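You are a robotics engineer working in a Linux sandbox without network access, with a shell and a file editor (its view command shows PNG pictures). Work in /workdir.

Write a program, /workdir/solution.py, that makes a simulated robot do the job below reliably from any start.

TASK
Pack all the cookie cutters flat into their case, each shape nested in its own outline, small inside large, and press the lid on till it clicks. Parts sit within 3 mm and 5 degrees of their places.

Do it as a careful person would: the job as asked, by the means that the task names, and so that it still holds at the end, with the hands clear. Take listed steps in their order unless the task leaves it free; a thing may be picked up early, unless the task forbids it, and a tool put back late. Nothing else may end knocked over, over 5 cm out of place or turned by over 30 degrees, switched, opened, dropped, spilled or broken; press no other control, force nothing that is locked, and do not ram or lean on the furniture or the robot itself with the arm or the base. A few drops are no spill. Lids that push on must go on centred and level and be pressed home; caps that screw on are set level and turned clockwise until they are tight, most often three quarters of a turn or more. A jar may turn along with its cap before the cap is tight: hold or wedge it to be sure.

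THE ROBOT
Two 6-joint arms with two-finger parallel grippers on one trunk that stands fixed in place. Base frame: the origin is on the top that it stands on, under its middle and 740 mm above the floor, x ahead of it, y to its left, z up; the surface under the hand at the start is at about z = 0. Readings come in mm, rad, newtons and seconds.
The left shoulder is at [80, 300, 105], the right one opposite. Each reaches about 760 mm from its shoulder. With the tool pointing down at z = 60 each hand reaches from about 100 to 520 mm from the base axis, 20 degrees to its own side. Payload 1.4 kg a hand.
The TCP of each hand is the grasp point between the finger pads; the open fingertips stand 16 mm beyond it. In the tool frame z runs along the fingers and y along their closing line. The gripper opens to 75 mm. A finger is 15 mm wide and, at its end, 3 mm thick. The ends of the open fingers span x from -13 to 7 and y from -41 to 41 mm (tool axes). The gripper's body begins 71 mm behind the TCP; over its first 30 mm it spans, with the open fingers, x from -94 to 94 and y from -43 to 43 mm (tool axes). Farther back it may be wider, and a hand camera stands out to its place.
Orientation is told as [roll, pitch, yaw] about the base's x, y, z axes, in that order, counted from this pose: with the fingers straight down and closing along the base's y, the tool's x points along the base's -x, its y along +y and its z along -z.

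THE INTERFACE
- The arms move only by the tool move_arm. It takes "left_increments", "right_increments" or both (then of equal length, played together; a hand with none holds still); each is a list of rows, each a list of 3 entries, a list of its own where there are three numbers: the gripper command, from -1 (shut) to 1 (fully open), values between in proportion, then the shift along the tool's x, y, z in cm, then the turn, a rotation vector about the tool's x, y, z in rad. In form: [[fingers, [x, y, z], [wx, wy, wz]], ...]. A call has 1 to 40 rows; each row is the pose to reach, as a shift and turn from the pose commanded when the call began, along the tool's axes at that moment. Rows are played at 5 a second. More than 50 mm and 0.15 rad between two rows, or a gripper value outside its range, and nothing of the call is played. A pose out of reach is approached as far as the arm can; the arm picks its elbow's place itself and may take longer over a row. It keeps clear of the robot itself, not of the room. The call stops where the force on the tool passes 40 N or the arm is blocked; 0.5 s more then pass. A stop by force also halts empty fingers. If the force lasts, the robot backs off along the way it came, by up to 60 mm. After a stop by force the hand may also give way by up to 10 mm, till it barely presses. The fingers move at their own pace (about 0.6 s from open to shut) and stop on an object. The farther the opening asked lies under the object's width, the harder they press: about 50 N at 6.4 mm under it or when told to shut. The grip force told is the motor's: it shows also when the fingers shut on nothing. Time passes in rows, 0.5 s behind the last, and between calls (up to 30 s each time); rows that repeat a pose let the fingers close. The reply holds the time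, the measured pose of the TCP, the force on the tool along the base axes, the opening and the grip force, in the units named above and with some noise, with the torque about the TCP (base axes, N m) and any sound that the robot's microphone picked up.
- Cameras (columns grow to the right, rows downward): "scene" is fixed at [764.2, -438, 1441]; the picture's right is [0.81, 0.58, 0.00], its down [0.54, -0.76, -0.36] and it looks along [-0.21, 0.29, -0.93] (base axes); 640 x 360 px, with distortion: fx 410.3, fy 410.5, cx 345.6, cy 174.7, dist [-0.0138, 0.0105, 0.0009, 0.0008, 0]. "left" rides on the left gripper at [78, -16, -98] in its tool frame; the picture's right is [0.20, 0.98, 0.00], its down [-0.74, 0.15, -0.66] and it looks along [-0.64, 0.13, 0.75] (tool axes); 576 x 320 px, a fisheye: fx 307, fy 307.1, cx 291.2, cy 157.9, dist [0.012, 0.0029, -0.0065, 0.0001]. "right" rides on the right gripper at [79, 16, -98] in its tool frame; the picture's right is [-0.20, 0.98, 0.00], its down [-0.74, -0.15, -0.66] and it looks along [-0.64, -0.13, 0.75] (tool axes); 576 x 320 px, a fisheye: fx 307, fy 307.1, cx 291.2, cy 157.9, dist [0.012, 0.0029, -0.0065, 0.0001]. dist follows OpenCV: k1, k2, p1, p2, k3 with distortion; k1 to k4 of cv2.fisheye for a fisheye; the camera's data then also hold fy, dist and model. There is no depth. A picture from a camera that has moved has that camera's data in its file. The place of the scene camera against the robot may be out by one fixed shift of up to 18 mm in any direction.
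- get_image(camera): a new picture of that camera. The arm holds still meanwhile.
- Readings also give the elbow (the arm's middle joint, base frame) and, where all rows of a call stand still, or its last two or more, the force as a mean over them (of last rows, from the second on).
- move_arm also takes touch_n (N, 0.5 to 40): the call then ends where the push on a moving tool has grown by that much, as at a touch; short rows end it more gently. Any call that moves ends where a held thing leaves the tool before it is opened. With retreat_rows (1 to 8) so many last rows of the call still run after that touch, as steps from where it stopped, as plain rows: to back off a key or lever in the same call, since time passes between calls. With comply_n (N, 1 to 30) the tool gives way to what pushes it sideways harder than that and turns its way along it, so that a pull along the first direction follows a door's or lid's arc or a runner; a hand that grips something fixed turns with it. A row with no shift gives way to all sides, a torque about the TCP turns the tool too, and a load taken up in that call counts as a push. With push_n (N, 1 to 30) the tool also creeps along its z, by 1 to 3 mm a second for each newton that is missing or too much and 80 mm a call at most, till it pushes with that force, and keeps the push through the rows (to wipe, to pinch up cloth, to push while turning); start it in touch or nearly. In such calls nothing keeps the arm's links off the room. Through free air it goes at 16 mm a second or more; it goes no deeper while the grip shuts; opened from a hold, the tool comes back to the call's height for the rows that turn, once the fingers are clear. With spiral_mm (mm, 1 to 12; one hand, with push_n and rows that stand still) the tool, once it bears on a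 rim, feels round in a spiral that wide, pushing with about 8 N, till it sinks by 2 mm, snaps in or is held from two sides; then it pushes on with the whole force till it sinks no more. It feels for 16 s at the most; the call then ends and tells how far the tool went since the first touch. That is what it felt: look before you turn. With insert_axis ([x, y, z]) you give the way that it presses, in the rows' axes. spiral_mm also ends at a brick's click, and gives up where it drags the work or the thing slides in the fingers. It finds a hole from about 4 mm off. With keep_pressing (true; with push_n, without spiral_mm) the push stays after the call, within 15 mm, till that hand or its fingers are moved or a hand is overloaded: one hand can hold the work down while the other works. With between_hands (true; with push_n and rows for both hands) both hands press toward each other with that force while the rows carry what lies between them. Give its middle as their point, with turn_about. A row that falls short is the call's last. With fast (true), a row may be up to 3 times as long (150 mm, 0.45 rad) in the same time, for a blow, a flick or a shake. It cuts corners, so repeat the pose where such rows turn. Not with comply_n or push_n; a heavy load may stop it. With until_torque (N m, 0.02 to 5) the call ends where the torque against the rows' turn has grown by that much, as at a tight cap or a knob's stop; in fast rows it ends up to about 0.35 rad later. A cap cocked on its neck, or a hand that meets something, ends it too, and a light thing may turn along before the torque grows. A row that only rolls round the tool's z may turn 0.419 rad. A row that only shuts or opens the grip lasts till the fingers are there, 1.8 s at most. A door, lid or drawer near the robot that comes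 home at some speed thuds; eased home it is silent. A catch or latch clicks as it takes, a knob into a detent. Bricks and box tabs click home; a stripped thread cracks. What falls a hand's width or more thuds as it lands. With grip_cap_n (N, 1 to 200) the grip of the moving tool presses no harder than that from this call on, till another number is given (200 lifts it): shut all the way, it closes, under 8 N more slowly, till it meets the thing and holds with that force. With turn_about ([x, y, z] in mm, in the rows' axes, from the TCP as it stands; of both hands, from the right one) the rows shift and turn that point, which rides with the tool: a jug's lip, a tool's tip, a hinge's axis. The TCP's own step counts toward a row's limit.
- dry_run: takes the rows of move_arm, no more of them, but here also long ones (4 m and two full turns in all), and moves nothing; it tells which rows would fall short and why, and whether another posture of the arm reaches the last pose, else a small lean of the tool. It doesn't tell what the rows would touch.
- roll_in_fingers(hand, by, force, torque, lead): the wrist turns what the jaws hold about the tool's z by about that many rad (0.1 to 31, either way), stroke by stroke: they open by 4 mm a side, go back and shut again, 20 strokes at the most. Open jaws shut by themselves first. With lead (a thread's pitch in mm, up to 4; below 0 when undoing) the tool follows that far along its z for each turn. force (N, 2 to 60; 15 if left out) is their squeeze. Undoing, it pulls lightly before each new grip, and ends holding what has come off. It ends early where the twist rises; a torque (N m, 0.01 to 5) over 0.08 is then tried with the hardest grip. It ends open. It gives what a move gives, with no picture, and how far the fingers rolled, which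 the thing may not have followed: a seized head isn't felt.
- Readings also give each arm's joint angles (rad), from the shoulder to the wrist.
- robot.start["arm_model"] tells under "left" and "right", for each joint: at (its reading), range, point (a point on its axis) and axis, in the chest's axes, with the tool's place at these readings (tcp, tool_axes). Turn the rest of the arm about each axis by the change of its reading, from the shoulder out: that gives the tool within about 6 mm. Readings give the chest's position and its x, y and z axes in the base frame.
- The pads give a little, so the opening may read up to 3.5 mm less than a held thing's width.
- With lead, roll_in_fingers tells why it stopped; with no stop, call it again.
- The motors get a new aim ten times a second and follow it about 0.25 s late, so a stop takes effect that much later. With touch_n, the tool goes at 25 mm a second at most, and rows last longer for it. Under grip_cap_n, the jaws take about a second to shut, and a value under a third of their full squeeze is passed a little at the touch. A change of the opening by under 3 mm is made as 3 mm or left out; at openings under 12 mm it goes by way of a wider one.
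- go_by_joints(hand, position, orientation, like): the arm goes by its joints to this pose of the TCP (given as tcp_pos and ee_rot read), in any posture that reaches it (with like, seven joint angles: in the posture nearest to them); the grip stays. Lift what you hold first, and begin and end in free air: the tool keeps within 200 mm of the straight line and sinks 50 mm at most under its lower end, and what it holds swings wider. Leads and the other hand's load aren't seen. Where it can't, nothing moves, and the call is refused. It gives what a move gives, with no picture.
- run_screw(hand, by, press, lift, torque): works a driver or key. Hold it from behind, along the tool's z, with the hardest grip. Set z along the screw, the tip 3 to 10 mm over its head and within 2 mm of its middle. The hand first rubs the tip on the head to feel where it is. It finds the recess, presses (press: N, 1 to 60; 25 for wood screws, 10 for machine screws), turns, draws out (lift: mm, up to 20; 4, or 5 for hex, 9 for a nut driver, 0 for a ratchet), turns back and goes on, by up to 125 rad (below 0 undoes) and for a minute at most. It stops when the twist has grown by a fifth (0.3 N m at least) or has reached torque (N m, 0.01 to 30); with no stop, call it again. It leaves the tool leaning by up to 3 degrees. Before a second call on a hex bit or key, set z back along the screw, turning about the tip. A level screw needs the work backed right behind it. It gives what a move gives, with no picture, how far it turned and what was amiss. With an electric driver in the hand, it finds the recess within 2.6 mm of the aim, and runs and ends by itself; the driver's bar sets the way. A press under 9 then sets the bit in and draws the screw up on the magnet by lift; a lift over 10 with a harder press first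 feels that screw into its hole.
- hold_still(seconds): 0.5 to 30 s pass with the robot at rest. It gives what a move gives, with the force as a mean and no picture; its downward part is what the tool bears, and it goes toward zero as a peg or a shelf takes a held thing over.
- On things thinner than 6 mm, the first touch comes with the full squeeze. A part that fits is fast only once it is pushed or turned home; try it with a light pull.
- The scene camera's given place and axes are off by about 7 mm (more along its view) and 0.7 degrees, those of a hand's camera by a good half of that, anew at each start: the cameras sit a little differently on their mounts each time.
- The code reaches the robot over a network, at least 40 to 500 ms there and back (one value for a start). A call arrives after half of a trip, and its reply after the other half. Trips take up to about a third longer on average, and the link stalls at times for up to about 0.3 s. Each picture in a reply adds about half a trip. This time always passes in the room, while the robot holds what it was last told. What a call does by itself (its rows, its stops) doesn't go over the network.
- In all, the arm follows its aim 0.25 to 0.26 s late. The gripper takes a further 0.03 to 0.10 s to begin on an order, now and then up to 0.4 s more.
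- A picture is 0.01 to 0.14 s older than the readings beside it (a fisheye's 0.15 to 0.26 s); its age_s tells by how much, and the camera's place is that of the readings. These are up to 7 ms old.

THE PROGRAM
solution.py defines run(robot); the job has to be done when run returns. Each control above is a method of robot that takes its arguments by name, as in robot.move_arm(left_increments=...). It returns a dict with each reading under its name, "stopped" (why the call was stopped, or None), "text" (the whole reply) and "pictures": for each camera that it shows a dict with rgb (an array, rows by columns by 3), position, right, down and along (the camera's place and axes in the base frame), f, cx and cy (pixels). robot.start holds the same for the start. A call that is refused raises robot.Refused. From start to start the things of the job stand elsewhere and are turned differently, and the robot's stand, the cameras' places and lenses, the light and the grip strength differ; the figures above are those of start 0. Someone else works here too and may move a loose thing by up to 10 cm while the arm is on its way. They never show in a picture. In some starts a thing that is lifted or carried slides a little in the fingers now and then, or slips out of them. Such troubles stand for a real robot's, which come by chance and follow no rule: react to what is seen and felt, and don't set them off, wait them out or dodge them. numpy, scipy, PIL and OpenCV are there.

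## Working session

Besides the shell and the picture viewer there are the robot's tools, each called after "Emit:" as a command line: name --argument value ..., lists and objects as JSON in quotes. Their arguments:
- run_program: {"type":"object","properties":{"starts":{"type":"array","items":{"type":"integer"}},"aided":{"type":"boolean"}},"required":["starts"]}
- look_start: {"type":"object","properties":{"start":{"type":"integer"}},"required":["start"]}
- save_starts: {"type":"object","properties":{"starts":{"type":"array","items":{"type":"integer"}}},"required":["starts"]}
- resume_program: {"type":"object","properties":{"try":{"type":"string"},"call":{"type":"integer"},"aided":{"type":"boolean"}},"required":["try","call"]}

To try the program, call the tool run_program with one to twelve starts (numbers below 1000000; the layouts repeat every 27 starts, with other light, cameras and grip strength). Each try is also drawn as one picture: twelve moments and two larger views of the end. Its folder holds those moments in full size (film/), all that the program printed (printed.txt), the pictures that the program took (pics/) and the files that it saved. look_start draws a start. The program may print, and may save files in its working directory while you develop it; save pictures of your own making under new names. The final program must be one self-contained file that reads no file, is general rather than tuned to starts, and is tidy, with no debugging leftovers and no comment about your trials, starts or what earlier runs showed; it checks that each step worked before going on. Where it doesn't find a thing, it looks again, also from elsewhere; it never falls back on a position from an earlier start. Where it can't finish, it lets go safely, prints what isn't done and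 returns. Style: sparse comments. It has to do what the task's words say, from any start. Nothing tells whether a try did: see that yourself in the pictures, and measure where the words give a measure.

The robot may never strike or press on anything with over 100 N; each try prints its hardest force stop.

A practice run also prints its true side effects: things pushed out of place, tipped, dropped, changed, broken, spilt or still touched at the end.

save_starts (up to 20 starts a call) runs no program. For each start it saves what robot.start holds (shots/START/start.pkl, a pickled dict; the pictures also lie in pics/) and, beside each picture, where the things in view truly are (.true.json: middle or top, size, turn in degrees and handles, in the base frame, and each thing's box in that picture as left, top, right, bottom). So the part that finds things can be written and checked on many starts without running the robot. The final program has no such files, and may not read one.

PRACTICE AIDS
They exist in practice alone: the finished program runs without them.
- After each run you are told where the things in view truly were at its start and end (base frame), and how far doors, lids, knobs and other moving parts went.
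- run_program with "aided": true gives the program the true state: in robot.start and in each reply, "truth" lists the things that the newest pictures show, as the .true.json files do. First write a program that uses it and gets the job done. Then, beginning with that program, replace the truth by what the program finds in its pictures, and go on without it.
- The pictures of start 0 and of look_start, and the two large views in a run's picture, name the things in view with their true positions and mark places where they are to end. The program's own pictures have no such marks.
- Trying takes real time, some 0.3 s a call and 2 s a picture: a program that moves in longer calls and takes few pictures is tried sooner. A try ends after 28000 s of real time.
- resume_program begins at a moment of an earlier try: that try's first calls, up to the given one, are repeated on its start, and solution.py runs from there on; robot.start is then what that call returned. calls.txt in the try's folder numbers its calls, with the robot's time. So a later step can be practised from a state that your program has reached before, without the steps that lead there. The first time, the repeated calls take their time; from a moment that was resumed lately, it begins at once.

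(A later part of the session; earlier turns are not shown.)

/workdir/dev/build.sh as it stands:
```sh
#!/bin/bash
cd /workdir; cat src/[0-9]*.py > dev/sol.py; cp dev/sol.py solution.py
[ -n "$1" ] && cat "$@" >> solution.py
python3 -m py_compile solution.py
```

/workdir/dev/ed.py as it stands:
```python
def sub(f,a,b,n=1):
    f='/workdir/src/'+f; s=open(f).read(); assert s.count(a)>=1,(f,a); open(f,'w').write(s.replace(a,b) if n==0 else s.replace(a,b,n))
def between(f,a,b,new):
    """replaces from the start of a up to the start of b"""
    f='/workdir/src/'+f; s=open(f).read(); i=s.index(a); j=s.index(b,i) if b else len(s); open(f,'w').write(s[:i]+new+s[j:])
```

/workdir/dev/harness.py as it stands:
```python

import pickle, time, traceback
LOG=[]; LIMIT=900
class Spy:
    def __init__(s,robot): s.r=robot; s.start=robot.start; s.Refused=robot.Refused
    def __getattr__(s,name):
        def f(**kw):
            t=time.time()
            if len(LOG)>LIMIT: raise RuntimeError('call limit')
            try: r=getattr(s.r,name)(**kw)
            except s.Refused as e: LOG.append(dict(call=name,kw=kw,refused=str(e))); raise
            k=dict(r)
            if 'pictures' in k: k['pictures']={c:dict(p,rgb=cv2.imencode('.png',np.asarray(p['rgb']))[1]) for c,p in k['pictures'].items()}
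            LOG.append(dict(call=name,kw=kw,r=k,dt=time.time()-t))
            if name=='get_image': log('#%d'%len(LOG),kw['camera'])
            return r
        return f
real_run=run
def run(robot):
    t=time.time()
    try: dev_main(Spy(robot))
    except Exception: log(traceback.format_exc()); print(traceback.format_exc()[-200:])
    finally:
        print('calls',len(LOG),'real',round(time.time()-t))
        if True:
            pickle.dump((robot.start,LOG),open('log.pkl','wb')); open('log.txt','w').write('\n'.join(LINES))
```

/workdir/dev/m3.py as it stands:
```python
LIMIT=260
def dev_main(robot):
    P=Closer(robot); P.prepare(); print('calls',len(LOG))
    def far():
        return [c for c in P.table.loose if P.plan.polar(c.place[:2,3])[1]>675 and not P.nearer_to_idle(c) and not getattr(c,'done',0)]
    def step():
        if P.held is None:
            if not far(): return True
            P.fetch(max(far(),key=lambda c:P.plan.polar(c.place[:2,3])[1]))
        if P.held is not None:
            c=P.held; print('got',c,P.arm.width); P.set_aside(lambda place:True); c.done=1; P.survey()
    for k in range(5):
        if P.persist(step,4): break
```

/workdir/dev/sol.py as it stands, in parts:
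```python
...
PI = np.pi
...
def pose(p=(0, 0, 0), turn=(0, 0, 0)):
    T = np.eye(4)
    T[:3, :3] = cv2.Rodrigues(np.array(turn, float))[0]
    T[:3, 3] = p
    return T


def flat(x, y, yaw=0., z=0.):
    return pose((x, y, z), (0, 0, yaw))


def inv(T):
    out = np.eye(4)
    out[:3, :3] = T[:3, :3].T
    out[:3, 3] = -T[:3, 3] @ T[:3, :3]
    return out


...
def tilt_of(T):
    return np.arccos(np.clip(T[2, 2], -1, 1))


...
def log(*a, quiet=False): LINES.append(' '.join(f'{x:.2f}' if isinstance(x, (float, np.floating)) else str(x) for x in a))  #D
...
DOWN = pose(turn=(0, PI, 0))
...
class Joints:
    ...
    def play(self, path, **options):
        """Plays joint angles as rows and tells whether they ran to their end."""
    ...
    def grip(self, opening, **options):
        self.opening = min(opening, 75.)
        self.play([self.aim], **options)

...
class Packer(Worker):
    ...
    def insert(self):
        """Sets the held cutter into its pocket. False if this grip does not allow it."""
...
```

```bash
cd /workdir && cat src/62_plan.py
```

```text
# ---------------------------------------------------------------- what stands where

POLE = np.array([[15 - .28 * z, 0, z, 42 if z < 50 else 31] for z in range(0, 900, 20)])
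PAD = pose((-2, 0, 12))
GRIP_HEIGHT = 14.


def hand_pose(x, y, z, yaw, tilt, roll=0.):
    """The tool with the middle of its pads at x, y, z, its fingers leaning toward the yaw."""
    return flat(x, y, yaw, z) @ pose(turn=(0, -tilt, 0)) @ flat(0, 0, roll) @ DOWN @ inv(PAD)


@functools.lru_cache(None)
def spans(shape, level):
    """Where the pads can go on a cutter's outside, closing along y, and the width there."""
    P = dense(outline_of(shape, level), 40)
    middle, first, count = {'star': (0, 0, 10), 'heart': (-2.55, PI / 4, 4),
                            'round': (0, 0, 24), 'square': (0, 0, 4)}[shape]
    found = []
    for yaw in first + np.arange(count) * 2 * PI / count:
        T = flat(0, middle, yaw)
        x, y = ((P - T[:2, 3]) @ T[:2, :2]).T
        y = y[np.abs(x) < 7.5]
        found.append((T @ flat(0, (y.max() + y.min()) / 2), y.max() - y.min()))
    return found


@functools.lru_cache(None)
def bites(shape, level):
    """Where the pads can go on one wall, closing along x from its outside in, and its thickness under them."""
    P, found = outline_of(shape, level), []
    edges, inward = np.roll(P, -1, 0) - P, grown(P, -1) - P
    long = norm(edges) > 22
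    for at, way in zip(np.r_[P, (P + edges / 2)[long]], np.r_[inward, edges[long, ::-1] * [-1, 1]]):
        T = flat(*at, np.arctan2(way[1], way[0]))
        x, y = ((np.r_[dense(P, 40), dense(grown(P, -WALL), 40)] - at) @ T[:2, :2]).T
        x = x[(np.abs(y) < 6.6) & (x < 15)]
        if np.ptp(x) < 6.5:
            found.append((T @ flat(x.min(), 0), np.ptp(x)))
    return found


@functools.lru_cache(None)
def hand_points(side, width):
    """Points on the hand in the tool's frame, each with the room that it wants."""
    rows = []
    for z in (16, 11, 6, 0, -7, -15, -26, -38, -50, -64):
        back, front, thick = (np.interp(-z, -FINGER[:, 0], FINGER[:, k]) for k in (1, 2, 3))
        rows += [(x, way * (width / 2 + y), z, 2.5 + max(-z, 0) / 16)
                 for x in np.linspace(back, front, 3 + (z < -20) * 2) for y in (0, thick + .8) for way in (-1, 1)]
    rows += [(x, y, z, 6) for x in np.linspace(-94, 15, 7) for y in np.linspace(-43, 43, 5) for z in (-71, -101)
             if abs(y) > 40 or x in (-94, 15)]
    aside = 17.5 if side == 'right' else -17.5
    return np.array(rows + [(86, aside, -107, 23), (55, aside / 2, -115, 18), (-44, 0, -130, 45), (-44, 0, -166, 45)])


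class Grip:
    """A way to take a thing: its pose in the tool's frame before and after the fingers shut.

    The tool comes down at an offset, back, from the first of these. For a far cutter,
    foot is the place on its wall that the lower fingertip then creeps up to.
    """

    def __init__(self, cost, before, width, opening, after=None, back=np.eye(4), foot=None):
        self.cost, self.width, self.opening, self.back, self.foot = cost, width, min(opening, 75.), back, foot
        self.open, self.shut = before, before if after is None else after


def best_first(grips):
    return sorted((grip for grip in grips if grip.cost < np.inf), key=lambda grip: grip.cost)[:30]


class Cutter:
    """A cutter; its shape is known once a hand's camera has seen it."""

    def __init__(self, level, place, shape=None):
        self.level, self.place, self.shape, self.faulty = level, place, shape, False

    @property
    def body(self):
        return cutter_body(self.shape, self.level)

    @property
    def outline(self):
        return outline_of(self.shape, self.level)

    @property
    def radius(self):
        return norm(self.outline).max() if self.shape else 39 - 4.5 * self.level

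    def __str__(self):
        return f'{SIZES[self.level]} {self.shape or COLOURS[self.level]} cutter'


class Lid:
    shape, radius = 'lid', LID_HALF * 2 ** .5
    outline = dense(square(LID_HALF), 8)

    def __init__(self, place):
        self.place, self.body = place, lid_body()

    def __str__(self):
        return 'lid'


class Table:
    """The things on the table. Packed cutters are told in the case's frame, from the innermost on."""

    def __init__(self):
        self.case = self.lid = self.top = None
        self.loose, self.nests = [], {shape: [] for shape in POCKETS}
        self.shifts, self.trust, self.empty_spots = [], {'case': .35, 'lid': .35}, []

    def shift(self):
        """What is to be added to places in the scene picture."""
        return np.median(self.shifts, axis=0) if self.shifts else np.zeros(2)

    def covers(self, xy, margin=0.):
        covered = np.zeros(xy.shape[:-1], bool)
        for place, half in ((self.lid, LID_HALF), (self.case, CASE_HALF)):
            if place is not None:
                covered |= np.abs((xy - place[:2, 3]) @ place[:2, :2]).max(-1) < half + margin
        return covered

    def update(self, top):
        """Takes in a scene picture; what it hides stays as it was."""
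        self.top, shift = top, self.shift()
        for name, (place, share) in (('lid', top.lid), ('case', top.case)):
            known = getattr(self, name)
            if share > self.trust[name]:
                self.trust[name], place = min(share, .68), flat(*shift) @ place
                if known is None:
                    setattr(self, name, place)
                elif norm((place - known)[:2, 3]) > 28:
                    log('scene moves', name, share, place[:2, 3], known[:2, 3])  #D
                    setattr(self, name, flat(*place[:2, 3], yaw_of(known) + wrap(yaw_of(place) - yaw_of(known), PI / 2)))
        spots = [(level, xy + shift) for level, xy in top.cutters(self.covers(GRID + shift, 12))]
        empty, kept = morph(top.bare, cv2.MORPH_ERODE, 30) & ~top.hidden, []
        for cutter in self.loose:
            at = cutter.place[:2, 3]
            same = [spot for spot in spots if spot[0] == cutter.level and norm(spot[1] - at) < 32]
            if same and not cutter.shape:
                cutter.place = flat(*same[0][1])
            spots = [spot for spot in spots if all(spot is not other for other in same)]
            if same or not empty[cell(at - shift)]:
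                kept.append(cutter)
        self.loose = kept + [Cutter(level, flat(*xy)) for level, xy in spots
                             if not any(c.level == level and norm(c.place[:2, 3] - xy) < 25 for c in self.empty_spots)]

    def add(self, thing, place):
        thing.place = place
        if thing.shape == 'lid':
            self.lid = place
        else:
            self.loose.append(thing)

    def remove(self, thing):
        if thing.shape == 'lid':
            self.lid = None
        else:
            self.loose.remove(thing)

    def missing(self, level):
        """The shapes of that size that are still to be packed."""
        return [shape for shape, nest in self.nests.items()
                if (level < 3 or shape == 'round') and all(cutter.level != level for cutter in nest)]

    def due(self, cutter):
        """Whether all the smaller ones of its shape are well packed."""
        return not (any(cutter.shape in self.missing(level) for level in range(cutter.level + 1, 4))
                    or any(inner.faulty for inner in self.nests[cutter.shape]))

    def unpack(self, shape):
        """Counts the outermost cutter of a nest as loose again."""
        cutter = self.nests[shape].pop()
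        cutter.faulty = False
        self.add(cutter, self.case @ cutter.place)
        return cutter

    def seat(self, shape, turns=0):
        return flat(*POCKETS[shape], turns * 2 * PI / SYMMETRY[shape], CASE_FLOOR)

    def under(self, cutter, place):
        """The cutter and what it surrounds at that place."""
        inside = [c for c in self.loose if c.level > cutter.level and norm((c.place - place)[:2, 3]) < 8]
        in_pocket = norm((place - self.case @ self.seat(cutter.shape))[:2, 3]) < 8
        return [cutter] + inside + [cutter.shape] * int(in_pocket)

    def room(self, X, skip=()):
        """How far points stay from the table and from the things on it."""
        z = X[:, 2]
        discs = [(*c.place[:2, 3], c.radius, c.place[2, 3] + HEIGHT) for c in self.loose if c not in skip]
        discs += [(*(self.case @ nest[-1].place)[:2, 3], nest[-1].radius, CASE_FLOOR + HEIGHT)
                  for shape, nest in self.nests.items() if nest and shape not in skip]
        room = z + 1000 * ('table' in skip)
        if 'case' not in skip:
            out = np.abs(apply(inv(self.case), X)[:, :2]).max(1) - CASE_HALF
            room = np.min([room, np.maximum(np.abs(out + 1.5) - 1.5, z - CASE_RIM), np.maximum(out, z - CASE_RIDGE + 2)], 0)
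        if self.lid is not None and 'lid' not in skip:
            out = np.abs(apply(inv(self.lid), X)[:, :2]).max(1) - LID_HALF
            room = np.minimum(room, np.maximum(out, z - self.lid[2, 3] - LID_TOP))
            if 'knob' not in skip:
                discs.append((*self.lid[:2, 3], KNOB_RADIUS, self.lid[2, 3] + KNOB_TOP))
        if discs:
            x, y, radius, top = np.array(discs).T
            room = np.minimum(room, np.maximum(np.hypot(X[:, :1] - x, X[:, 1:2] - y) - radius, X[:, 2:] - top).min(1))
        return room


class Planner:
    """Rates poses of the working arm and finds ways between them."""

    TRAVEL_HEIGHT = 52.

    def __init__(self, arm, idle, table):
        self.arm, self.idle, self.table = arm, idle, table
        self.shunned = []
        self.carry()

    def carry(self, grasp=np.eye(4), outline=np.zeros((0, 2))):
        self.load = np.c_[apply(grasp, np.c_[outline, outline[:, 0] * 0]), outline[:, 0] * 0 + 5]

    def polar(self, xy):
        d = xy - self.arm.chain.base[:2]
        return np.arctan2(d[1], d[0]), norm(d)

    def points(self, T, width):
        P = np.vstack([hand_points(self.arm.side, round(width)), self.load])
        return apply(T, P[:, :3]), P[:, 3]

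    def clear_of_robot(self, q, X, want):
        """How far the arm stays from the pole, the other arm and its own foot."""
        tall = np.vstack([POLE, self.idle.balls(self.idle.q)])
        P = np.vstack([np.c_[X, want][want > 4], self.arm.balls(q).reshape(7, 7, 4)[:, 2:4].reshape(-1, 4)])
        tall = tall[norm(tall[:, :3] - X[0]) < 480]
        room = (norm(P[:, None, :3] - tall[:, :3]) - P[:, 3:] - tall[:, 3]).min(initial=99)
        off = X - self.arm.chain.base * [1, 1, 0]
        column = np.maximum(norm(off[:, :2]) - 45, X[:, 2] - 150)
        plate = np.maximum((np.abs(off[:, :2]) - [36, 100]).max(1), X[:, 2] - 20)
        return min(room, (np.minimum(column, plate) - want).min())

    def rate(self, T, width, skip=(), least=.04):
        """The cost of a pose of the tool: infinite where it is out of reach or the hand would touch something."""
        margin = self.arm.margin(T)
        if margin < least:
            return np.inf
        q, (X, want) = self.arm.angles(T), self.points(T, width)
        hand = slice(len(X) - len(self.load))
        room = min((self.table.room(X[hand], skip) - want[hand]).min(), self.clear_of_robot(q, X, want))
        if room < 0:
            return np.inf
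        stretch = ramp(FOREARM_BEND - q[2], -.7, -.2)
        failures = sum(norm(T[:3, 3] - S[:3, 3]) < 25 and gap(T, S)[1] < .35 for S in self.shunned)
        return 2 * ramp(-margin, -.25, 0) ** 2 + 3 * stretch ** 2 + 2 / (1 + room) + self.overhang(X) / 20 + 2 * failures

    def rate_fine(self, T, width, skip):
        """The cost of a pose for fine work, which a stretched elbow spoils."""
        return self.rate(T, width, skip) + 3 * ramp(-self.arm.angles(T)[2], -1.4, -.9)

    def overhang(self, X):
        """How far points stand out beyond the table's edge, where there may be a wall."""
        return self.table.top.overhang[cell(X[:, :2] - self.table.shift())].max()

    def lifted(self, q, rise):
        """Straight up. A stretched elbow stays as it is, and the hand leans a little instead."""
        chain, goal = self.arm.chain, raised(self.arm.tool(q), rise)
        if q[2] > FOREARM_BEND + .9:
            up = self.arm.angles(goal)
            if chain.margin(up) > .03:
                return up
        up = q.copy()
        for _ in range(2):
            miss = (inv(self.arm.tool(up)) @ goal)[:3, 3]
            up[[1, 3]] += np.linalg.lstsq(chain.jacobian(up)[:3, [1, 3]], miss, rcond=None)[0]
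            up[3] = min(up[3], chain.high[3] - .02)
        return up

    def lowest(self, q):
        X, want = self.points(self.arm.tool(q), self.arm.width)
        return (X[:, 2] - np.maximum(want - 6, 0)).min()

    def climb(self, q):
        rise = self.TRAVEL_HEIGHT - self.lowest(q)
        return [q] + [self.lifted(q, h) for h in np.linspace(0, rise, int(rise / 12) + 2)[1:]] if rise > 2 else [q]

    def across(self, stops):
        """Joint angles that pass through the stops and stay level between them."""
        for a, b in zip(stops, stops[1:]):
            low = self.lowest(a), self.lowest(b)
            for s in np.linspace(0, 1, int(np.abs(b - a).max() / .1) + 2)[1:]:
                q = a + s * (b - a)
                yield self.lifted(q, low[0] + s * (low[1] - low[0]) - self.lowest(q)) if s < 1 else q

    def routes(self, start, goal):
        """Clear ways up, across and down; those that keep over the table come first."""
        up, down, spare = self.climb(start), self.climb(goal)[::-1], []
        allowed = 10 + max(self.overhang(self.points(self.arm.tool(q), 75)[0]) for q in (start, goal))
        for between in itertools.chain([[]], self.detours(up[-1], down[0])):
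            path, overhang = [], 0
            for q in self.across([up[-1]] + between + [down[0]]):
                X, want = self.points(self.arm.tool(q), 75)
                path.append(q)
                overhang = max(overhang, self.overhang(X))
                if self.arm.chain.margin(q) < 0 or self.clear_of_robot(q, X, want) < 0:
                    break
            else:
                if overhang < allowed:
                    yield up[1:] + path + down[1:]
                else:
                    spare.append((overhang, up[1:] + path + down[1:]))
        yield from (path for _, path in sorted(spare, key=lambda way: way[0]))

    def detours(self, a, b):
        """Stops for ways that keep nearer to the arm's foot or farther from it. A lid goes edge first, and tilted."""
        base, rolls, tilts = self.arm.chain.base[:2], (0, 1.5, -1.5), (0,)
        if len(self.load) == len(Lid.outline):
            x, y = (self.load[1] - self.load[0])[:2]
            rolls, tilts = wrap(np.arctan2(y, x), PI / 2) + np.array([0, 1, -1]) * PI / 2, (0, .3, .55)
        for tilt, z, radius, roll in itertools.product(tilts, (85, 130, 180, 250), (240, 160, 145, 130, 330), rolls):
            stops = [self.arm.angles(hand_pose(*base + radius * unit_at(q[0]), z, q[0], tilt, roll)) for q in (a, b)]
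            if self.arm.chain.margin(stops[0]) > 0 and self.lowest(stops[0]) > self.TRAVEL_HEIGHT - 8:
                yield stops

    def viewpoints(self, target, rolls=(0, .8, -.8, 1.6, -1.6), heights=(70, 105, 150, 200)):
        """Poses from which the camera has a point in open view, the better ones first."""
        swing, found = self.polar(target[:2])[0], []
        for roll, tilt, z, gaze in itertools.product(rolls, (0, .25, .5, .75, .95, -.3), heights, (.47, .62)):
            T = hand_pose(0, 0, z, swing, tilt, roll)
            eye, ray = apply(T, self.arm.seat[:3, 3]), T[:3, :3] @ [-np.sin(gaze), 0, np.cos(gaze)]
            distance = (target[2] - eye[2]) / ray[2]
            T[:2, 3] += (target - eye - distance * ray)[:2]
            if 0 < distance < 350:
                found.append(((distance / 150) ** 2 + 2 * max(np.arccos(-ray[2]) - .5, 0) + .4 * abs(roll) + .7 * abs(tilt), T))
        found = [(cost + self.rate(T, 75), T) for cost, T in found]
        return [T for cost, T in sorted(found, key=lambda f: f[0]) if cost < np.inf]

    def picks(self, cutter, place):
        """Grips across a cutter, the best first. Those that do not suit its pocket cost over 50."""
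        tilts = np.array([-.6, -.45, -.3, -.15, 0, .15, .3, .42, .54, .64, .72, .79])

        def costs(rate, at):
            skip = self.table.under(cutter, at)
            return np.array([[rate(at @ T @ hand_pose(0, 0, GRIP_HEIGHT, 0, tilt), min(width + 14, 75), skip)
                              for tilt in tilts] for T, width in spans(cutter.shape, cutter.level)])

        pick = costs(self.rate, place) + 2 * np.abs(tilts)
        put = costs(self.rate_fine, self.table.case @ self.table.seat(cutter.shape))
        put += np.where(np.abs(tilts + .02) < .45, 3 * np.abs(tilts + .1), np.inf)
        kinds = len(put) // SYMMETRY[cutter.shape]
        cost = pick + np.minimum([put[k % kinds::kinds].min(0) for k in range(len(put))], 50)
        found = []
        for k, j in np.argwhere(np.isfinite(cost)):
            T, width = spans(cutter.shape, cutter.level)[k]
            found.append(Grip(cost[k, j], inv(T @ hand_pose(0, 0, GRIP_HEIGHT, 0, tilts[j])), width, width + 16))
        return best_first(found)

    def pinches(self, cutter):
        """Grips on one wall: from above, or for a far cutter with one finger over the other, which tips it up."""
        place, found = raised(cutter.place, max(-cutter.place[2, 3], 0)), []
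        swing, skip = self.polar(place[:2, 3])[0], self.table.under(cutter, place)
        for (wall, thick), side in itertools.product(bites(cutter.shape, cutter.level), (-1, 1)):
            T = wall @ hand_pose(thick / 2, 0, GRIP_HEIGHT + 2, side * PI / 2, 0)
            cost = self.rate(place @ T, 14, skip) + thick / 2 - (place @ T)[2, 3] / 10
            found.append(Grip(cost, inv(T), thick, 14))
            if abs(wrap(yaw_of(place @ wall) - swing)) > .9:
                continue
            for tilt, roll in itertools.product(np.arange(.78, 1.26, .04), (0, .25)):
                sin, cos, height = np.sin(tilt), np.cos(tilt), 2.5 + 6 * roll
                depth = (HEIGHT - height) * cos - thick * sin
                opening = (HEIGHT - height) * sin + (thick + 8) * cos + 2.5
                T = pose(turn=(0, -tilt, 0)) @ DOWN @ flat(0, 0, side * (PI / 2 - roll))
                tips = apply(T, [(-1, way * opening / 2, 16) for way in (-1, 1)])
                foot, T = wall @ pose(height * UP), pose(-tips[tips[:, 2].argmin()]) @ T
                cost = self.rate(raised(place @ foot @ T, 5), opening, skip) + 80 / np.clip(depth, 1, 10)
                cost += 2 * tilt + 6 * roll + abs(self.arm.angles(place @ foot @ T)[5] - self.arm.q[5]) / 2
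                shut = wall @ pose((thick / 2, 0, HEIGHT + 16 - depth)) @ DOWN @ flat(0, 0, side * PI / 2)
                back = inv(T) @ pose((-8, 0, 6), (0, .04, 0)) @ T
                found.append(Grip(cost, inv(foot @ T), thick, opening, inv(shut), back, foot))
        return best_first(found)

    def knob_grips(self, place):
        swing, found = self.polar(place[:2, 3])[0] - yaw_of(place), []
        for roll, tilt in itertools.product(np.arange(-5, 6) * .3, (0, .15, .3, .42, .52, .62, .72, .8)):
            T = hand_pose(0, 0, KNOB_FOOT + 3, swing + roll, tilt) @ pose((0, 0, 8 - 4 * tilt))
            cost = self.rate(place @ T, 60, ['knob'], .07) + 4 * tilt + .3 * abs(roll)
            found.append(Grip(cost, inv(T), 2 * KNOB_RADIUS, 60))
        return best_first(found)

    def knob_pinches(self, place):
        """Grips on the rim of a far knob, with one finger over it and the other under it, up against the stem."""
        (swing, reach), found = self.polar(place[:2, 3]), []
        # A far lid gets the benefit of the doubt until it is seen from close by.
        hoped = pose(np.r_[-7 * ramp(reach, 700, 760) * unit_at(swing), max(-place[2, 3], 0)]) @ place
        for tilt, side, turn, short in itertools.product((1.28, 1.32), (-1, 1), (0, .12, .24), (3, 7, 11)):
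            T = (flat(0, 0, swing - yaw_of(place) - side * turn) @ pose((-short, 0, KNOB_FOOT + 4), (0, -tilt, 0))
                 @ DOWN @ flat(0, 0, side * PI / 2, -16))
            cost = self.rate(hoped @ T, 26, ['lid'], .025) + tilt + turn + short / 2
            found.append(Grip(cost, inv(T), 15, 26, back=pose(-32 * UP)))
        return best_first(found)

    def lane(self, place, grip, home):
        """Poses of the tool that slide the pinched lid toward home, or None."""
        base, (swing, reach), found = self.arm.chain.base[:2], self.polar(place[:2, 3]), []
        outline = np.c_[Lid.outline, np.zeros(len(Lid.outline))]
        least = min(self.table.room(apply(place, outline), ['lid', 'table']).min() - 2, 14)
        allowed = self.overhang(apply(place, outline)) + 5
        for turn, radius in itertools.product(np.arange(-15, 16) * .06, np.arange(reach - 30, 450, -25)):
            places = [flat(*base + (reach + s * s * (radius - reach)) * unit_at(swing + s * turn), yaw_of(place) + s * turn)
                      for s in np.linspace(0, 1, 15)[1:]]
            swept, left = np.vstack([apply(T, outline) for T in places]), norm(places[-1][:2, 3] - home)
            room = self.table.room(swept, ['lid', 'table']).min()
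            if room > least and self.overhang(swept) < allowed and left < norm(place[:2, 3] - home) - 20:
                found.append((60 / max(room, 5) + abs(turn) + max(left, 490) / 25 + 3 * (left > 630), places))
        for _, places in sorted(found, key=lambda f: f[0]):
            poses = [T @ inv(grip.shut) for T in places]
            if all(self.rate(T, grip.width, ['lid'], 0) < np.inf for T in poses):
                return poses
        return None
```

```bash
cd /workdir && cat src/75_pack.py src/80_lid.py src/90_run.py
```

```text
class Packer(Worker):
    """Packs the cutters from the smallest on, each larger one lowered over those in its pocket."""

    def __init__(self, robot):
        super().__init__(robot)
        self.redone = dict.fromkeys(POCKETS, 0)

    def fit_packed(self, view, case, cutter, spread, reaches=(6, 4, 3, 2, 2), shift=np.eye(4)):
        others = [(c.body, case @ c.place) for c in self.table.nests[cutter.shape] if c is not cutter]
        others += self.load_in_view() + [(case_body(), case)]
        return view.fit(cutter.body, case @ cutter.place @ shift, spread, reaches, others)

    def seek_packed(self, view, case, cutter):
        """Fits a cutter that lies flat in its pocket, but may have been pushed."""
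        spread = (3, 3, .3, .008, .008, .08)
        fit = self.fit_packed(view, case, cutter, spread)
        shifts = [flat(*xy) for xy in np.r_[circle(4, 6), circle(8, 10)]] + [flat(0, 0, .2), flat(0, 0, -.2)]
        if not fit.good(.72):
            fit = best_fit([fit] + [self.fit_packed(view, case, cutter, spread, shift=T) for T in shifts], 20)
        return fit

    def see_inner(self, view, case, cutter):
        """Measures a packed cutter that the held one partly hides, the more so the lower it is."""
        high = (inv(case) @ self.sight)[2, 3] > CASE_FLOOR + HEIGHT + 9
        fit = self.seek_packed(view, case, cutter) if high else self.fit_packed(view, case, cutter, (2, 2, .3, .008, .008, .05))
        steady = self.fit_packed(view, case, cutter, (.1, .1, .1, .002, .002, .002), (2, 2))
        log('  nest', cutter.level, high, fit.share, steady.share, fit.count, twist(inv(self.table.seat(cutter.shape)) @ inv(case) @ fit.place) * [1, 1, 1, 1e3, 1e3, 1e3], quiet=True)  #D
        if fit.good(min(max(steady.share + .17, .5), .75), 20):
            cutter.place = levelled(inv(case) @ fit.place, CASE_FLOOR)
        elif high and not steady.good(.3, 10):
            raise Trouble(f'the {cutter} does not show in its pocket')

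    def see_pocket(self, seat, over_nest):
        """Where the held cutter has to go: on its seat, or else round the one that stands there."""
        view, cutter, before = self.look(), self.held, self.table.case
        case = self.see_case(view)
        self.see_held(view, case)
        if case is None or gap(before, self.table.case)[0] > 20:
            raise Trouble('the case is not where it was')
        if over_nest:
            inner = self.table.nests[cutter.shape][-1]
            self.see_inner(view, case, inner)
            turn = wrap(yaw_of(inner.place) - yaw_of(seat), 2 * PI / SYMMETRY[cutter.shape])
            seat = flat(*inner.place[:2, 3], yaw_of(seat) + turn, CASE_FLOOR)
        goal = self.arm.camera() @ case @ seat
        if cutter.shape == 'round':
            goal = goal @ flat(0, 0, yaw_of(inv(goal) @ self.arm.tool() @ self.grasp))
        return goal

    def line_up(self, seat, over_nest, height):
        """Holds the cutter a little above a height, such that the shoulder alone lowers it onto its goal there."""
        arm, cutter = self.arm, self.held
        tolerance = np.array([.55, .55, 2.2, .035, .035, 1 if cutter.shape == 'round' else .022])
        threaded = bool(self.table.nests[cutter.shape]) and not over_nest
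        for attempt in range(9):
            goal = raised(self.see_pocket(seat, over_nest), height)
            rise = arm.miss(self.grasp, goal)[2]
            stop = arm.swung(goal, np.clip(rise, 4.5, 6))
            miss = arm.miss(self.grasp, stop)
            log('line up', height, rise, miss * [1, 1, 1, 1e3, 1e3, 1e3], norm(miss / tolerance))  #D
            if norm(miss / tolerance / [1, 1, 1.5, 2, 2, 1]) < 1.15 + .15 * attempt:
                return goal
            if self.plan.rate(goal @ inv(self.grasp), arm.width, [cutter.shape], 0) == np.inf:
                raise Trouble(f'the {cutter} sits too badly in the fingers')
            if rise < 2.5:
                arm.sink(self.grasp, stop)
            if attempt % 3 == 2:
                arm.anchor()
            if not threaded and (norm(miss[:2]) > 5 or miss[2] > 8 or norm(miss[3:]) > .08):
                self.move([arm.angles(raised(stop, 4) @ inv(self.grasp))], step=8)
            arm.trim(self.grasp, stop, tolerance, 4 + int(max(miss[2], 0) / 6))
        raise Trouble(f'the {cutter} could not be lined up')

    def pass_rim(self, seat, over_nest, rim):
        """Lowers the held cutter past a rim of that height."""
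        arm = self.arm
        for _ in range(3):
            goal = self.line_up(seat, over_nest, rim - 1)
            arm.sink(self.grasp, raised(goal, -min(3.5, rim - 1.5)))
            miss = arm.miss(self.grasp, self.see_pocket(seat, over_nest))
            log('passed', rim, miss * [1, 1, 1, 1e3, 1e3, 1e3])  #D
            if miss[2] + 20 * norm(miss[3:5]) < max(rim - .3, 4) and norm(miss[:2]) < 2.5:
                return
            arm.sink(self.grasp, raised(goal, 5))
            if over_nest:
                self.move([arm.angles(raised(goal, 25) @ inv(self.grasp))], step=8)
        raise Trouble(f'the {self.held} does not go in')

    def centre_nest(self, seat):
        """Steers the held cutter past its seat, so that its wall pushes a stray one inside it to the middle."""
        cutter = self.held
        inner = max(self.table.nests[cutter.shape], key=lambda c: norm((c.place - seat)[:2, 3]))
        off = (inner.place - seat)[:2, 3]
        if norm(off) > 1.7:
            play = (NEST_STEP - WALL) * (inner.level - cutter.level)
            log('SHEPHERD', str(inner), off)  #D
            self.line_up(flat(*-unit(off) * (play - .7)) @ seat, False, CASE_RIDGE - CASE_FLOOR + 1)
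            inner.place = flat(*-off + .7 * unit(off)) @ inner.place

    def insert(self):
        """Sets the held cutter into its pocket. False if this grip does not allow it."""
        arm, plan, table, cutter = self.arm, self.plan, self.table, self.held
        if arm is not self.main or not table.due(cutter) or tilt_of(self.grasp @ DOWN) > .5 or arm.width < 15:
            return False
        seats = [table.seat(cutter.shape, k) for k in range(SYMMETRY[cutter.shape])]
        costs = [plan.rate_fine(table.case @ seat @ inv(self.grasp), arm.width + 14, [cutter.shape]) for seat in seats]
        for seat in (seats[k] for k in np.argsort(costs)[:8] if costs[k] < np.inf):
            goal = arm.angles(table.case @ seat @ inv(self.grasp))
            path = self.way_to(plan.lifted(goal, HEIGHT + 15), [goal])
            if path:
                break
            plan.shunned.append(self.goal)
        else:
            return False
        self.travel(path)
        if table.nests[cutter.shape]:
            self.pass_rim(seat, True, HEIGHT)
            self.centre_nest(seat)
        try:
            self.pass_rim(seat, False, CASE_RIDGE - CASE_FLOOR if cutter.level == 0 else 2.5)
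        except Trouble:
            miss = arm.miss(self.grasp, table.case @ seat)
            log('LOW trouble', miss)  #D
            if arm.width < self.held_width - 12 or norm(miss[:2]) > 3 or miss[2] > 12:
                raise
        cutter.place = levelled(inv(table.case) @ arm.tool() @ self.grasp, CASE_FLOOR)
        table.nests[cutter.shape].append(cutter)
        self.let_go()
        self.check_nest(cutter.shape, at_hand=True)
        return True

    def off_seat(self, cutter):
        """A packed cutter's distance from its seat in mm, and its turn or lean in degrees."""
        off = inv(self.table.seat(cutter.shape)) @ cutter.place
        turn = wrap(yaw_of(off), 2 * PI / SYMMETRY[cutter.shape]) * (cutter.shape != 'round')
        return norm(off[:3, 3]), np.degrees(max(abs(turn), tilt_of(off), abs(off[2, 3]) / 30))

    def measure_nest(self, view, case, nest):
        """How far each cutter of a nest is off its seat; nan for those that do not show."""
        outer, off = nest[-1], np.full((len(nest), 2), np.nan)
        lying, free = self.seek_packed(view, case, outer), self.fit_packed(view, case, outer, (4, 4, 4, .1, .1, .1))
        log('CHECK', str(outer), lying.share, free.share, twist(inv(case @ self.table.seat(outer.shape)) @ lying.place)[:2], twist(inv(case @ self.table.seat(outer.shape)) @ free.place)[:5] * [1, 1, 1, 1e3, 1e3])  #D
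        if lying.good(max(.62, free.share - .12)):
            outer.place = levelled(inv(case) @ lying.place, CASE_FLOOR)
            off[-1] = self.off_seat(outer)
        elif free.good(.75):
            outer.place = inv(case) @ free.place
            off[-1] = self.off_seat(outer)
        for k, cutter in reversed(list(enumerate(nest[:-1]))):
            fit = self.fit_packed(view, case, cutter, (1.5, 1.5, .3, .008, .008, .03), (4, 3, 2, 2))
            if fit.good(.6, 20):
                cutter.place = levelled(inv(case) @ fit.place, CASE_FLOOR)
                off[k] = self.off_seat(cutter)
        log('  inner', off.ravel())  #D
        return off

    def check_nest(self, shape, at_hand=False):
        """Looks at a nest, from more sides if in doubt, and marks a cutter that has to be set in anew."""
        table, nest, sights = self.table, self.table.nests[shape], []
        limit = np.minimum(np.array([2.3, 3.8]) * (1 + .1 * self.redone[shape]), (2.9, 4.8))
        if nest[-1].level > 0:  # the next larger cutter will centre this nest
            limit[0] = 4.5
        for attempt in range(-at_hand, 4):
            target = apply(table.case @ table.seat(shape), HEIGHT * UP)
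            view = self.go_and_look(target, attempt) if attempt >= 0 else self.look()
            case = self.see_case(view)
            if case is None:
                self.find_case()
                continue
            off = self.measure_nest(view, case, nest)
            if np.isfinite(off[-1]).all():
                sights.append(off)
                bad = np.ma.median(np.ma.masked_invalid(sights), axis=0).filled(0) > limit
                if not bad.any():
                    return
                if len(sights) == 3:
                    break
        self.redone[shape] += 1
        if not sights:
            cutter = table.unpack(shape)
            trouble, cutter.shape = Trouble(f'the {cutter} does not show in its pocket'), None
            raise trouble
        nest[np.argmax(bad[:, 1]) if bad[:, 1].any() else -1].faulty = True
        raise Trouble(f'the {nest[np.argmax(bad.any(1))]} is not on its seat')

    def find_cutter(self, spot):
        """Looks for the cutter that the table has at a spot. None if there is none."""
        near = spot.place[:2, 3]
        for attempt in range(3):
            view = self.go_and_look(np.r_[near, HEIGHT / 2], attempt)
            cutter = self.spot_cutter(view, spot.level, near, 40 + 40 * attempt)
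            if cutter:
                return cutter
        log('PHANTOM', str(spot), near)  #D
        self.table.remove(spot)
        self.table.empty_spots.append(spot)
        self.survey()
        return None

    def search(self, level):
        """Looks all over the table for a cutter, first where the scene picture does not show it bare."""
        table = self.table
        unknown = cv2.blur(np.float32(table.top.top & ~table.top.bare), (61, 61))
        targets = [xy for xy in GRID[::58, ::58].reshape(-1, 2)
                   if table.top.overhang[cell(xy)] < 30 and self.plan.polar(xy)[1] < 780]
        for xy in [table.case[:2, 3]] + sorted(targets, key=lambda xy: -unknown[cell(xy)]):
            view = self.go_and_look(np.r_[xy, HEIGHT / 2], len(self.plan.shunned), heights=(150, 200))
            self.spot_cutter(view, level, xy, 130)
            self.survey()
            spots = [c for c in table.loose if c.level == level]
            if spots:
                return spots
        table.empty_spots.clear()
        raise Trouble(f'a {SIZES[level]} cutter was not found')

    def take(self, spot):
        cutter, plan = spot if spot.shape else self.find_cutter(spot), self.plan
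        return cutter is not None and (self.pick(cutter, lambda: plan.picks(cutter, cutter.place), self.see_again)
                                       or self.pick(cutter, lambda: plan.pinches(cutter), self.see_again))

    def fetch(self, spot):
        """Takes a cutter or one that is in its way, with the other arm if need be."""
        cutter = spot if spot.shape else self.find_cutter(spot)
        if cutter is None or self.take(cutter):
            return
        near = [c for c in self.table.loose
                if c is not cutter and gap(c.place, cutter.place)[0] < c.radius + cutter.radius + 25]
        if any(self.take(other) for other in sorted(near, key=lambda c: c.level) if other in self.table.loose):
            return
        if self.nearer_to_idle(cutter):
            self.change_arms()
            if self.take(cutter):
                return
        trouble, cutter.shape = Trouble(f'there is no clear way to the {cutter}'), None
        raise trouble

    def next_cutter(self):
        """The cutter to take next: one that lies amiss in the case, else one of the smallest. None if all are in."""
        table = self.table
        strays = [c for c in table.loose if table.covers(c.place[:2, 3]) and table.missing(c.level)]
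        if strays:
            return max(strays, key=lambda c: c.place[2, 3])
        for shape, nest in table.nests.items():
            if any(cutter.faulty for cutter in nest):
                return table.unpack(shape)
        for level in (3, 2, 1, 0):
            if table.missing(level):
                spots = [c for c in table.loose if c.level == level] or self.search(level)
                return min(spots, key=lambda c: abs(self.plan.polar(c.place[:2, 3])[1] - 330) - 1000 * bool(c.shape))
        return None

    def stow(self):
        """Packs the held cutter, or else stands it aside for a better grip."""
        cutter, plan = self.held, self.plan
        self.attempts += 1
        if self.attempts > 1:
            self.find_case()
        if self.attempts > 2 or not self.insert():
            self.set_aside(lambda place: any(grip.cost < 50 for grip in plan.picks(cutter, place)))
            if self.attempts > 1 and self.table.nests[cutter.shape]:
                self.check_nest(cutter.shape)
        self.survey()

    def pack_next(self):
        """Packs one more cutter. True once all are in and have been looked over."""
        if self.held is None:
            if self.arm is not self.main:
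                self.change_arms()
            cutter = self.next_cutter()
            if cutter is None:
                for shape in POCKETS:
                    self.check_nest(shape)
                return True
            self.fetch(cutter)
        if self.held is not None:
            self.stow()
        return False

    def pack(self):
        if not any(self.persist(self.pack_next, 10) for _ in range(60)):
            raise Trouble('the cutters did not all go in')


class Closer(Packer):
    """Fetches the lid and presses it on."""

    def __init__(self, robot):
        super().__init__(robot)
        self.clicked = False

    def see_lid(self, lid, view=None, wide=False):
        view, back = view or self.look(), inv(self.arm.camera())
        start, others = back @ lid.place, [(case_body(), back @ self.table.case)] if lid.place[2, 3] < 8 else []
        fit = view.fit(lid.body, start, (15, 15, 4, .03, .03, .1), ROUGH, others)
        for height, lean in ((0, .08), (17, .2), (CASE_RIM, .2)):
            if fit.good(.7, 50) and not (wide and height == 0):
                break
            starts = [view.slide(lid.body, back @ levelled(lid.place, height) @ flat(0, 0, turn), 60)
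                      for turn in np.arange(-5, 6) * .14]
            fit = max([view.fit(lid.body, T, (25, 25, 15, lean, lean, .1), ROUGH, others * (height == 0)) for T in starts] + [fit],
                      key=lambda f: f.count)
        log('lid', fit.share, fit.count, twist(inv(start) @ fit.place) * [1, 1, 1, 1e3, 1e3, 1e3])  #D
        if not fit.good(.55, 50):
            self.table.trust['lid'] = .35
            raise Trouble('the lid is not where it was')
        place = self.arm.camera() @ fit.place
        if tilt_of(place) < .08 and (place[2, 3] < 10 or gap(place, self.table.case)[0] > 200):
            self.arm.learn('thing', fit, wide)
            place = self.arm.camera() @ fit.place
            place = levelled(place, np.clip(place[2, 3], -3, 3))
        self.table.add(lid, place)

    def find_lid(self):
        table = self.table
        for attempt in range(4):
            if table.lid is not None:
                lid = Lid(table.lid)
                try:
                    self.see_lid(lid, self.go_and_look(apply(lid.place, LID_TOP * UP), attempt, heights=(110, 150, 200)), True)
                    return lid
                except Trouble as trouble:
                    print(f'Looking again: {trouble}.')
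            self.stand_back(attempt)
        raise Trouble('the lid was not found')

    def draw_in(self, lid):
        """Pinches the rim of a far lid's knob and slides the lid nearer. False if this arm cannot."""
        arm, plan, home = self.arm, self.plan, self.main.chain.base[:2]
        grip = self.reach(lid, lambda: (g for g in plan.knob_pinches(lid.place)[:8] if plan.lane(lid.place, g, home)),
                          self.see_lid)
        if grip is None:
            return False
        lane = plan.lane(lid.place, grip, home)
        if lane:
            self.shut(lid, grip, 12.)
            arm.follow([arm.angles(T) for T in lane], step=16, free=False)
            self.table.lid = levelled(arm.tool() @ grip.shut)
            log('dragged', self.table.lid[:2, 3], arm.width, arm.tool()[2, 3] - lane[-1][2, 3])  #D
        self.back_off(grip)
        self.climb()
        return True

    def fetch_lid(self):
        """Ends with the lid held by an upright hand."""
        for _ in range(8):
            if self.held is not None:
                if self.attempts < 3 and tilt_of(self.grasp @ DOWN) < .36:
                    return
                self.set_aside(lambda place: any(tilt_of(g.open @ DOWN) < .2 for g in self.plan.knob_grips(place)[:1]))
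            if self.arm is not self.main:
                self.change_arms()
            lid = self.find_lid()
            if self.pick(lid, lambda: self.plan.knob_grips(lid.place), self.see_lid) or self.draw_in(lid):
                continue
            if self.nearer_to_idle(lid):
                self.change_arms()
                lid = self.find_lid()
                if self.draw_in(lid):
                    continue
            raise Trouble('the lid is out of reach')
        raise Trouble('the lid could not be brought near')

    def sight_case(self, seat):
        """The held lid hides the case, so this looks at it from either side."""
        arm, plan = self.arm, self.plan
        arm.loosen()
        over, seen = raised(seat, 16) @ inv(self.grasp), 0
        for side in (1, -1):
            shifts = [np.r_[distance * unit_at(side * angle), 0] for distance in (190, 160, 220) for angle in (1.4, 1.1, 1.7, .7)]
            poses = [pose(levelled(over @ DOWN)[:3, :3] @ (shift * [-1, 1, 1])) @ over for shift in shifts]
            if self.go_to_first([T for T in poses if plan.rate(T, arm.width) < 4]):
                view = self.look()
                self.see_held(view)
                seen += self.see_case(view, wide=True) is not None
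        if not seen:
            raise Trouble('the case is not where it was')

    def seat_lid(self, corner):
        """Hooks a lowered corner of the lid over the case, draws it against the walls and levels the lid."""
        arm, plan, table = self.arm, self.plan, self.table
        turns = [flat(0, 0, k * PI / 2, CASE_RIM) for k in range(4)]
        turn = min(turns, key=lambda T: plan.rate(table.case @ T @ inv(self.grasp), arm.width))
        self.sight_case(table.case @ turn)
        seat, way = table.case @ turn, np.r_[unit_at(PI / 4 + corner * PI / 2), 0]

        def lid_at(out, height, lean):
            return seat @ pose(out * way + height * UP, lean * np.cross(UP, way))

        if not self.go_to_first([lid_at(9, 20, .06) @ inv(self.grasp)]):
            raise Trouble('there is no clear way to the case')
        self.see_held(self.look())
        self.move([arm.angles(lid_at(9, 6, .06) @ inv(self.grasp))], step=8)
        tolerance = np.array([1.2, 1.2, 1, .012, .012, .006])
        for goal in (lid_at(9, 1.5, .06), lid_at(2, 1.5, .06)):
            arm.trim(self.grasp, goal, tolerance)
            log('seat', arm.miss(self.grasp, goal) * [1, 1, 1, 1e3, 1e3, 1e3])  #D
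        for goal in (lid_at(-4, 1, .06), lid_at(-4, -3, .03), lid_at(-2, -8, 0)):
            self.move([arm.angles(goal @ inv(self.grasp))], step=4, free=False)
            log('seat', arm.miss(self.grasp, seat) * [1, 1, 1, 1e3, 1e3, 1e3])  #D
        return seat

    def press_lid(self, seat):
        """Settles the lid with a wiggle, then presses harder and harder till it clicks."""
        arm = self.arm

        def press(q, force, step):
            order = arm.pressed(q, force)
            arm.play(arm.spaced([arm.aim, order], step, False) + [order])
            log('press', force, arm.miss(self.grasp, seat) * [1, 1, 1, 1e3, 1e3, 1e3], arm.reply[arm.side + '_force'], arm.heard)  #D
            self.clicked = 'snap' in arm.heard or 'click' in arm.heard

        arm.heard, rest = '', arm.angles(raised(seat, -8) @ inv(self.grasp))
        for turn in (0, .03, -.03, 0):
            press(rest + [0, 0, 0, 0, 0, turn], 5, 6)
        seated, rest = arm.miss(self.grasp, seat)[2] < -6.5, arm.q
        for force in (14, 20, 26, 32, 38, 46, 56):
            if seated and not self.clicked and arm.width > 20:
                press(rest, force, 9)
        arm.play(arm.spaced([arm.aim, arm.q], 14, False))
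        if not self.clicked:
            raise Trouble('the lid did not click' if seated else 'the lid did not settle on the case')

    def close(self):
        if not self.clicked:
            self.fetch_lid()
            self.attempts += 1
            self.press_lid(self.seat_lid(len(self.plan.shunned)))
        if self.held is not None:
            self.let_go(50)
        self.climb()
        lid = Lid(raised(self.table.case, CASE_RIM - 11))
        self.see_lid(lid, self.go_and_look(apply(lid.place, LID_TOP * UP), len(self.plan.shunned), heights=(150, 200)))
        log('END', twist(inv(self.table.case) @ lid.place))  #D
        if gap(lid.place, self.table.case)[0] > 45 or tilt_of(lid.place) > .06:
            raise Trouble('the lid does not lie level on the case')


def run(robot):
    job = Closer(robot)
    try:
        job.persist(job.prepare, 3)
        job.pack()
        job.persist(job.close, 12)
        print('The cutters are packed and the lid has clicked shut.')
    except Trouble as trouble:
        job.let_go_safely()
        left = [f'{SIZES[level]} {shape}' for level in range(4) for shape in job.table.missing(level)]
        print(f'Not done, as {trouble}. Not packed: {", ".join(left) or "none"}.',
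              'The lid has clicked.' if job.clicked else 'The lid is not on.')
```

```bash
cd /workdir/dev && cat > e1.py <<'EOF'
from ed import *
between('70_hand.py','    def shut(self, thing, grip, force):','        arm.grip(0, grip_cap_n=force)','''    def tip_up(self, grip, force):
        """Shuts on a far cutter's wall in steps while the wrist rises: one that is pressed down would shoot away."""
        arm, wrist = self.arm, np.eye(6)[3]
        contact = grip.opening - 3.5 - 6 * (grip.open @ DOWN)[2, 2]
        arm.play([arm.aim + wrist * (arm.motor[3] + .045 - arm.aim[3])])
        arm.grip(contact)
        rest = arm.motor
        arm.play([rest])
        for arm.opening in np.r_[np.arange(contact - 3, 4.5, -3), 0]:
            arm.play([rest - wrist * (contact - max(arm.opening, 3)) / 480] * 2, grip_cap_n=force)
        log('tipped', contact, arm.width)  #D

    def shut(self, thing, grip, force):
        arm = self.arm
        if grip.foot is not None:
            self.tip_up(grip, force)
''')
EOF
PYTHONPATH=. python3 e1.py && cd .. && dev/build.sh dev/harness.py dev/m3.py && python3 - <<'EOF'
import sys; sys.path.insert(0,'/workdir/dev')
from sol import *
for t in (.78,1.0,1.2):
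    T = pose(turn=(0, -t, 0)) @ DOWN @ flat(0, 0, PI/2)
    print(t, (inv(T)@DOWN)[2,2], np.cos(t), tilt_of(T@DOWN))
EOF
```

```text
0.78 0.7109135380122773 0.7109135380122773 0.7800000000000002
1.0 0.5403023058681398 0.5403023058681398 1.0
1.2 0.3623577544766736 0.3623577544766736 1.2000000000000002
```

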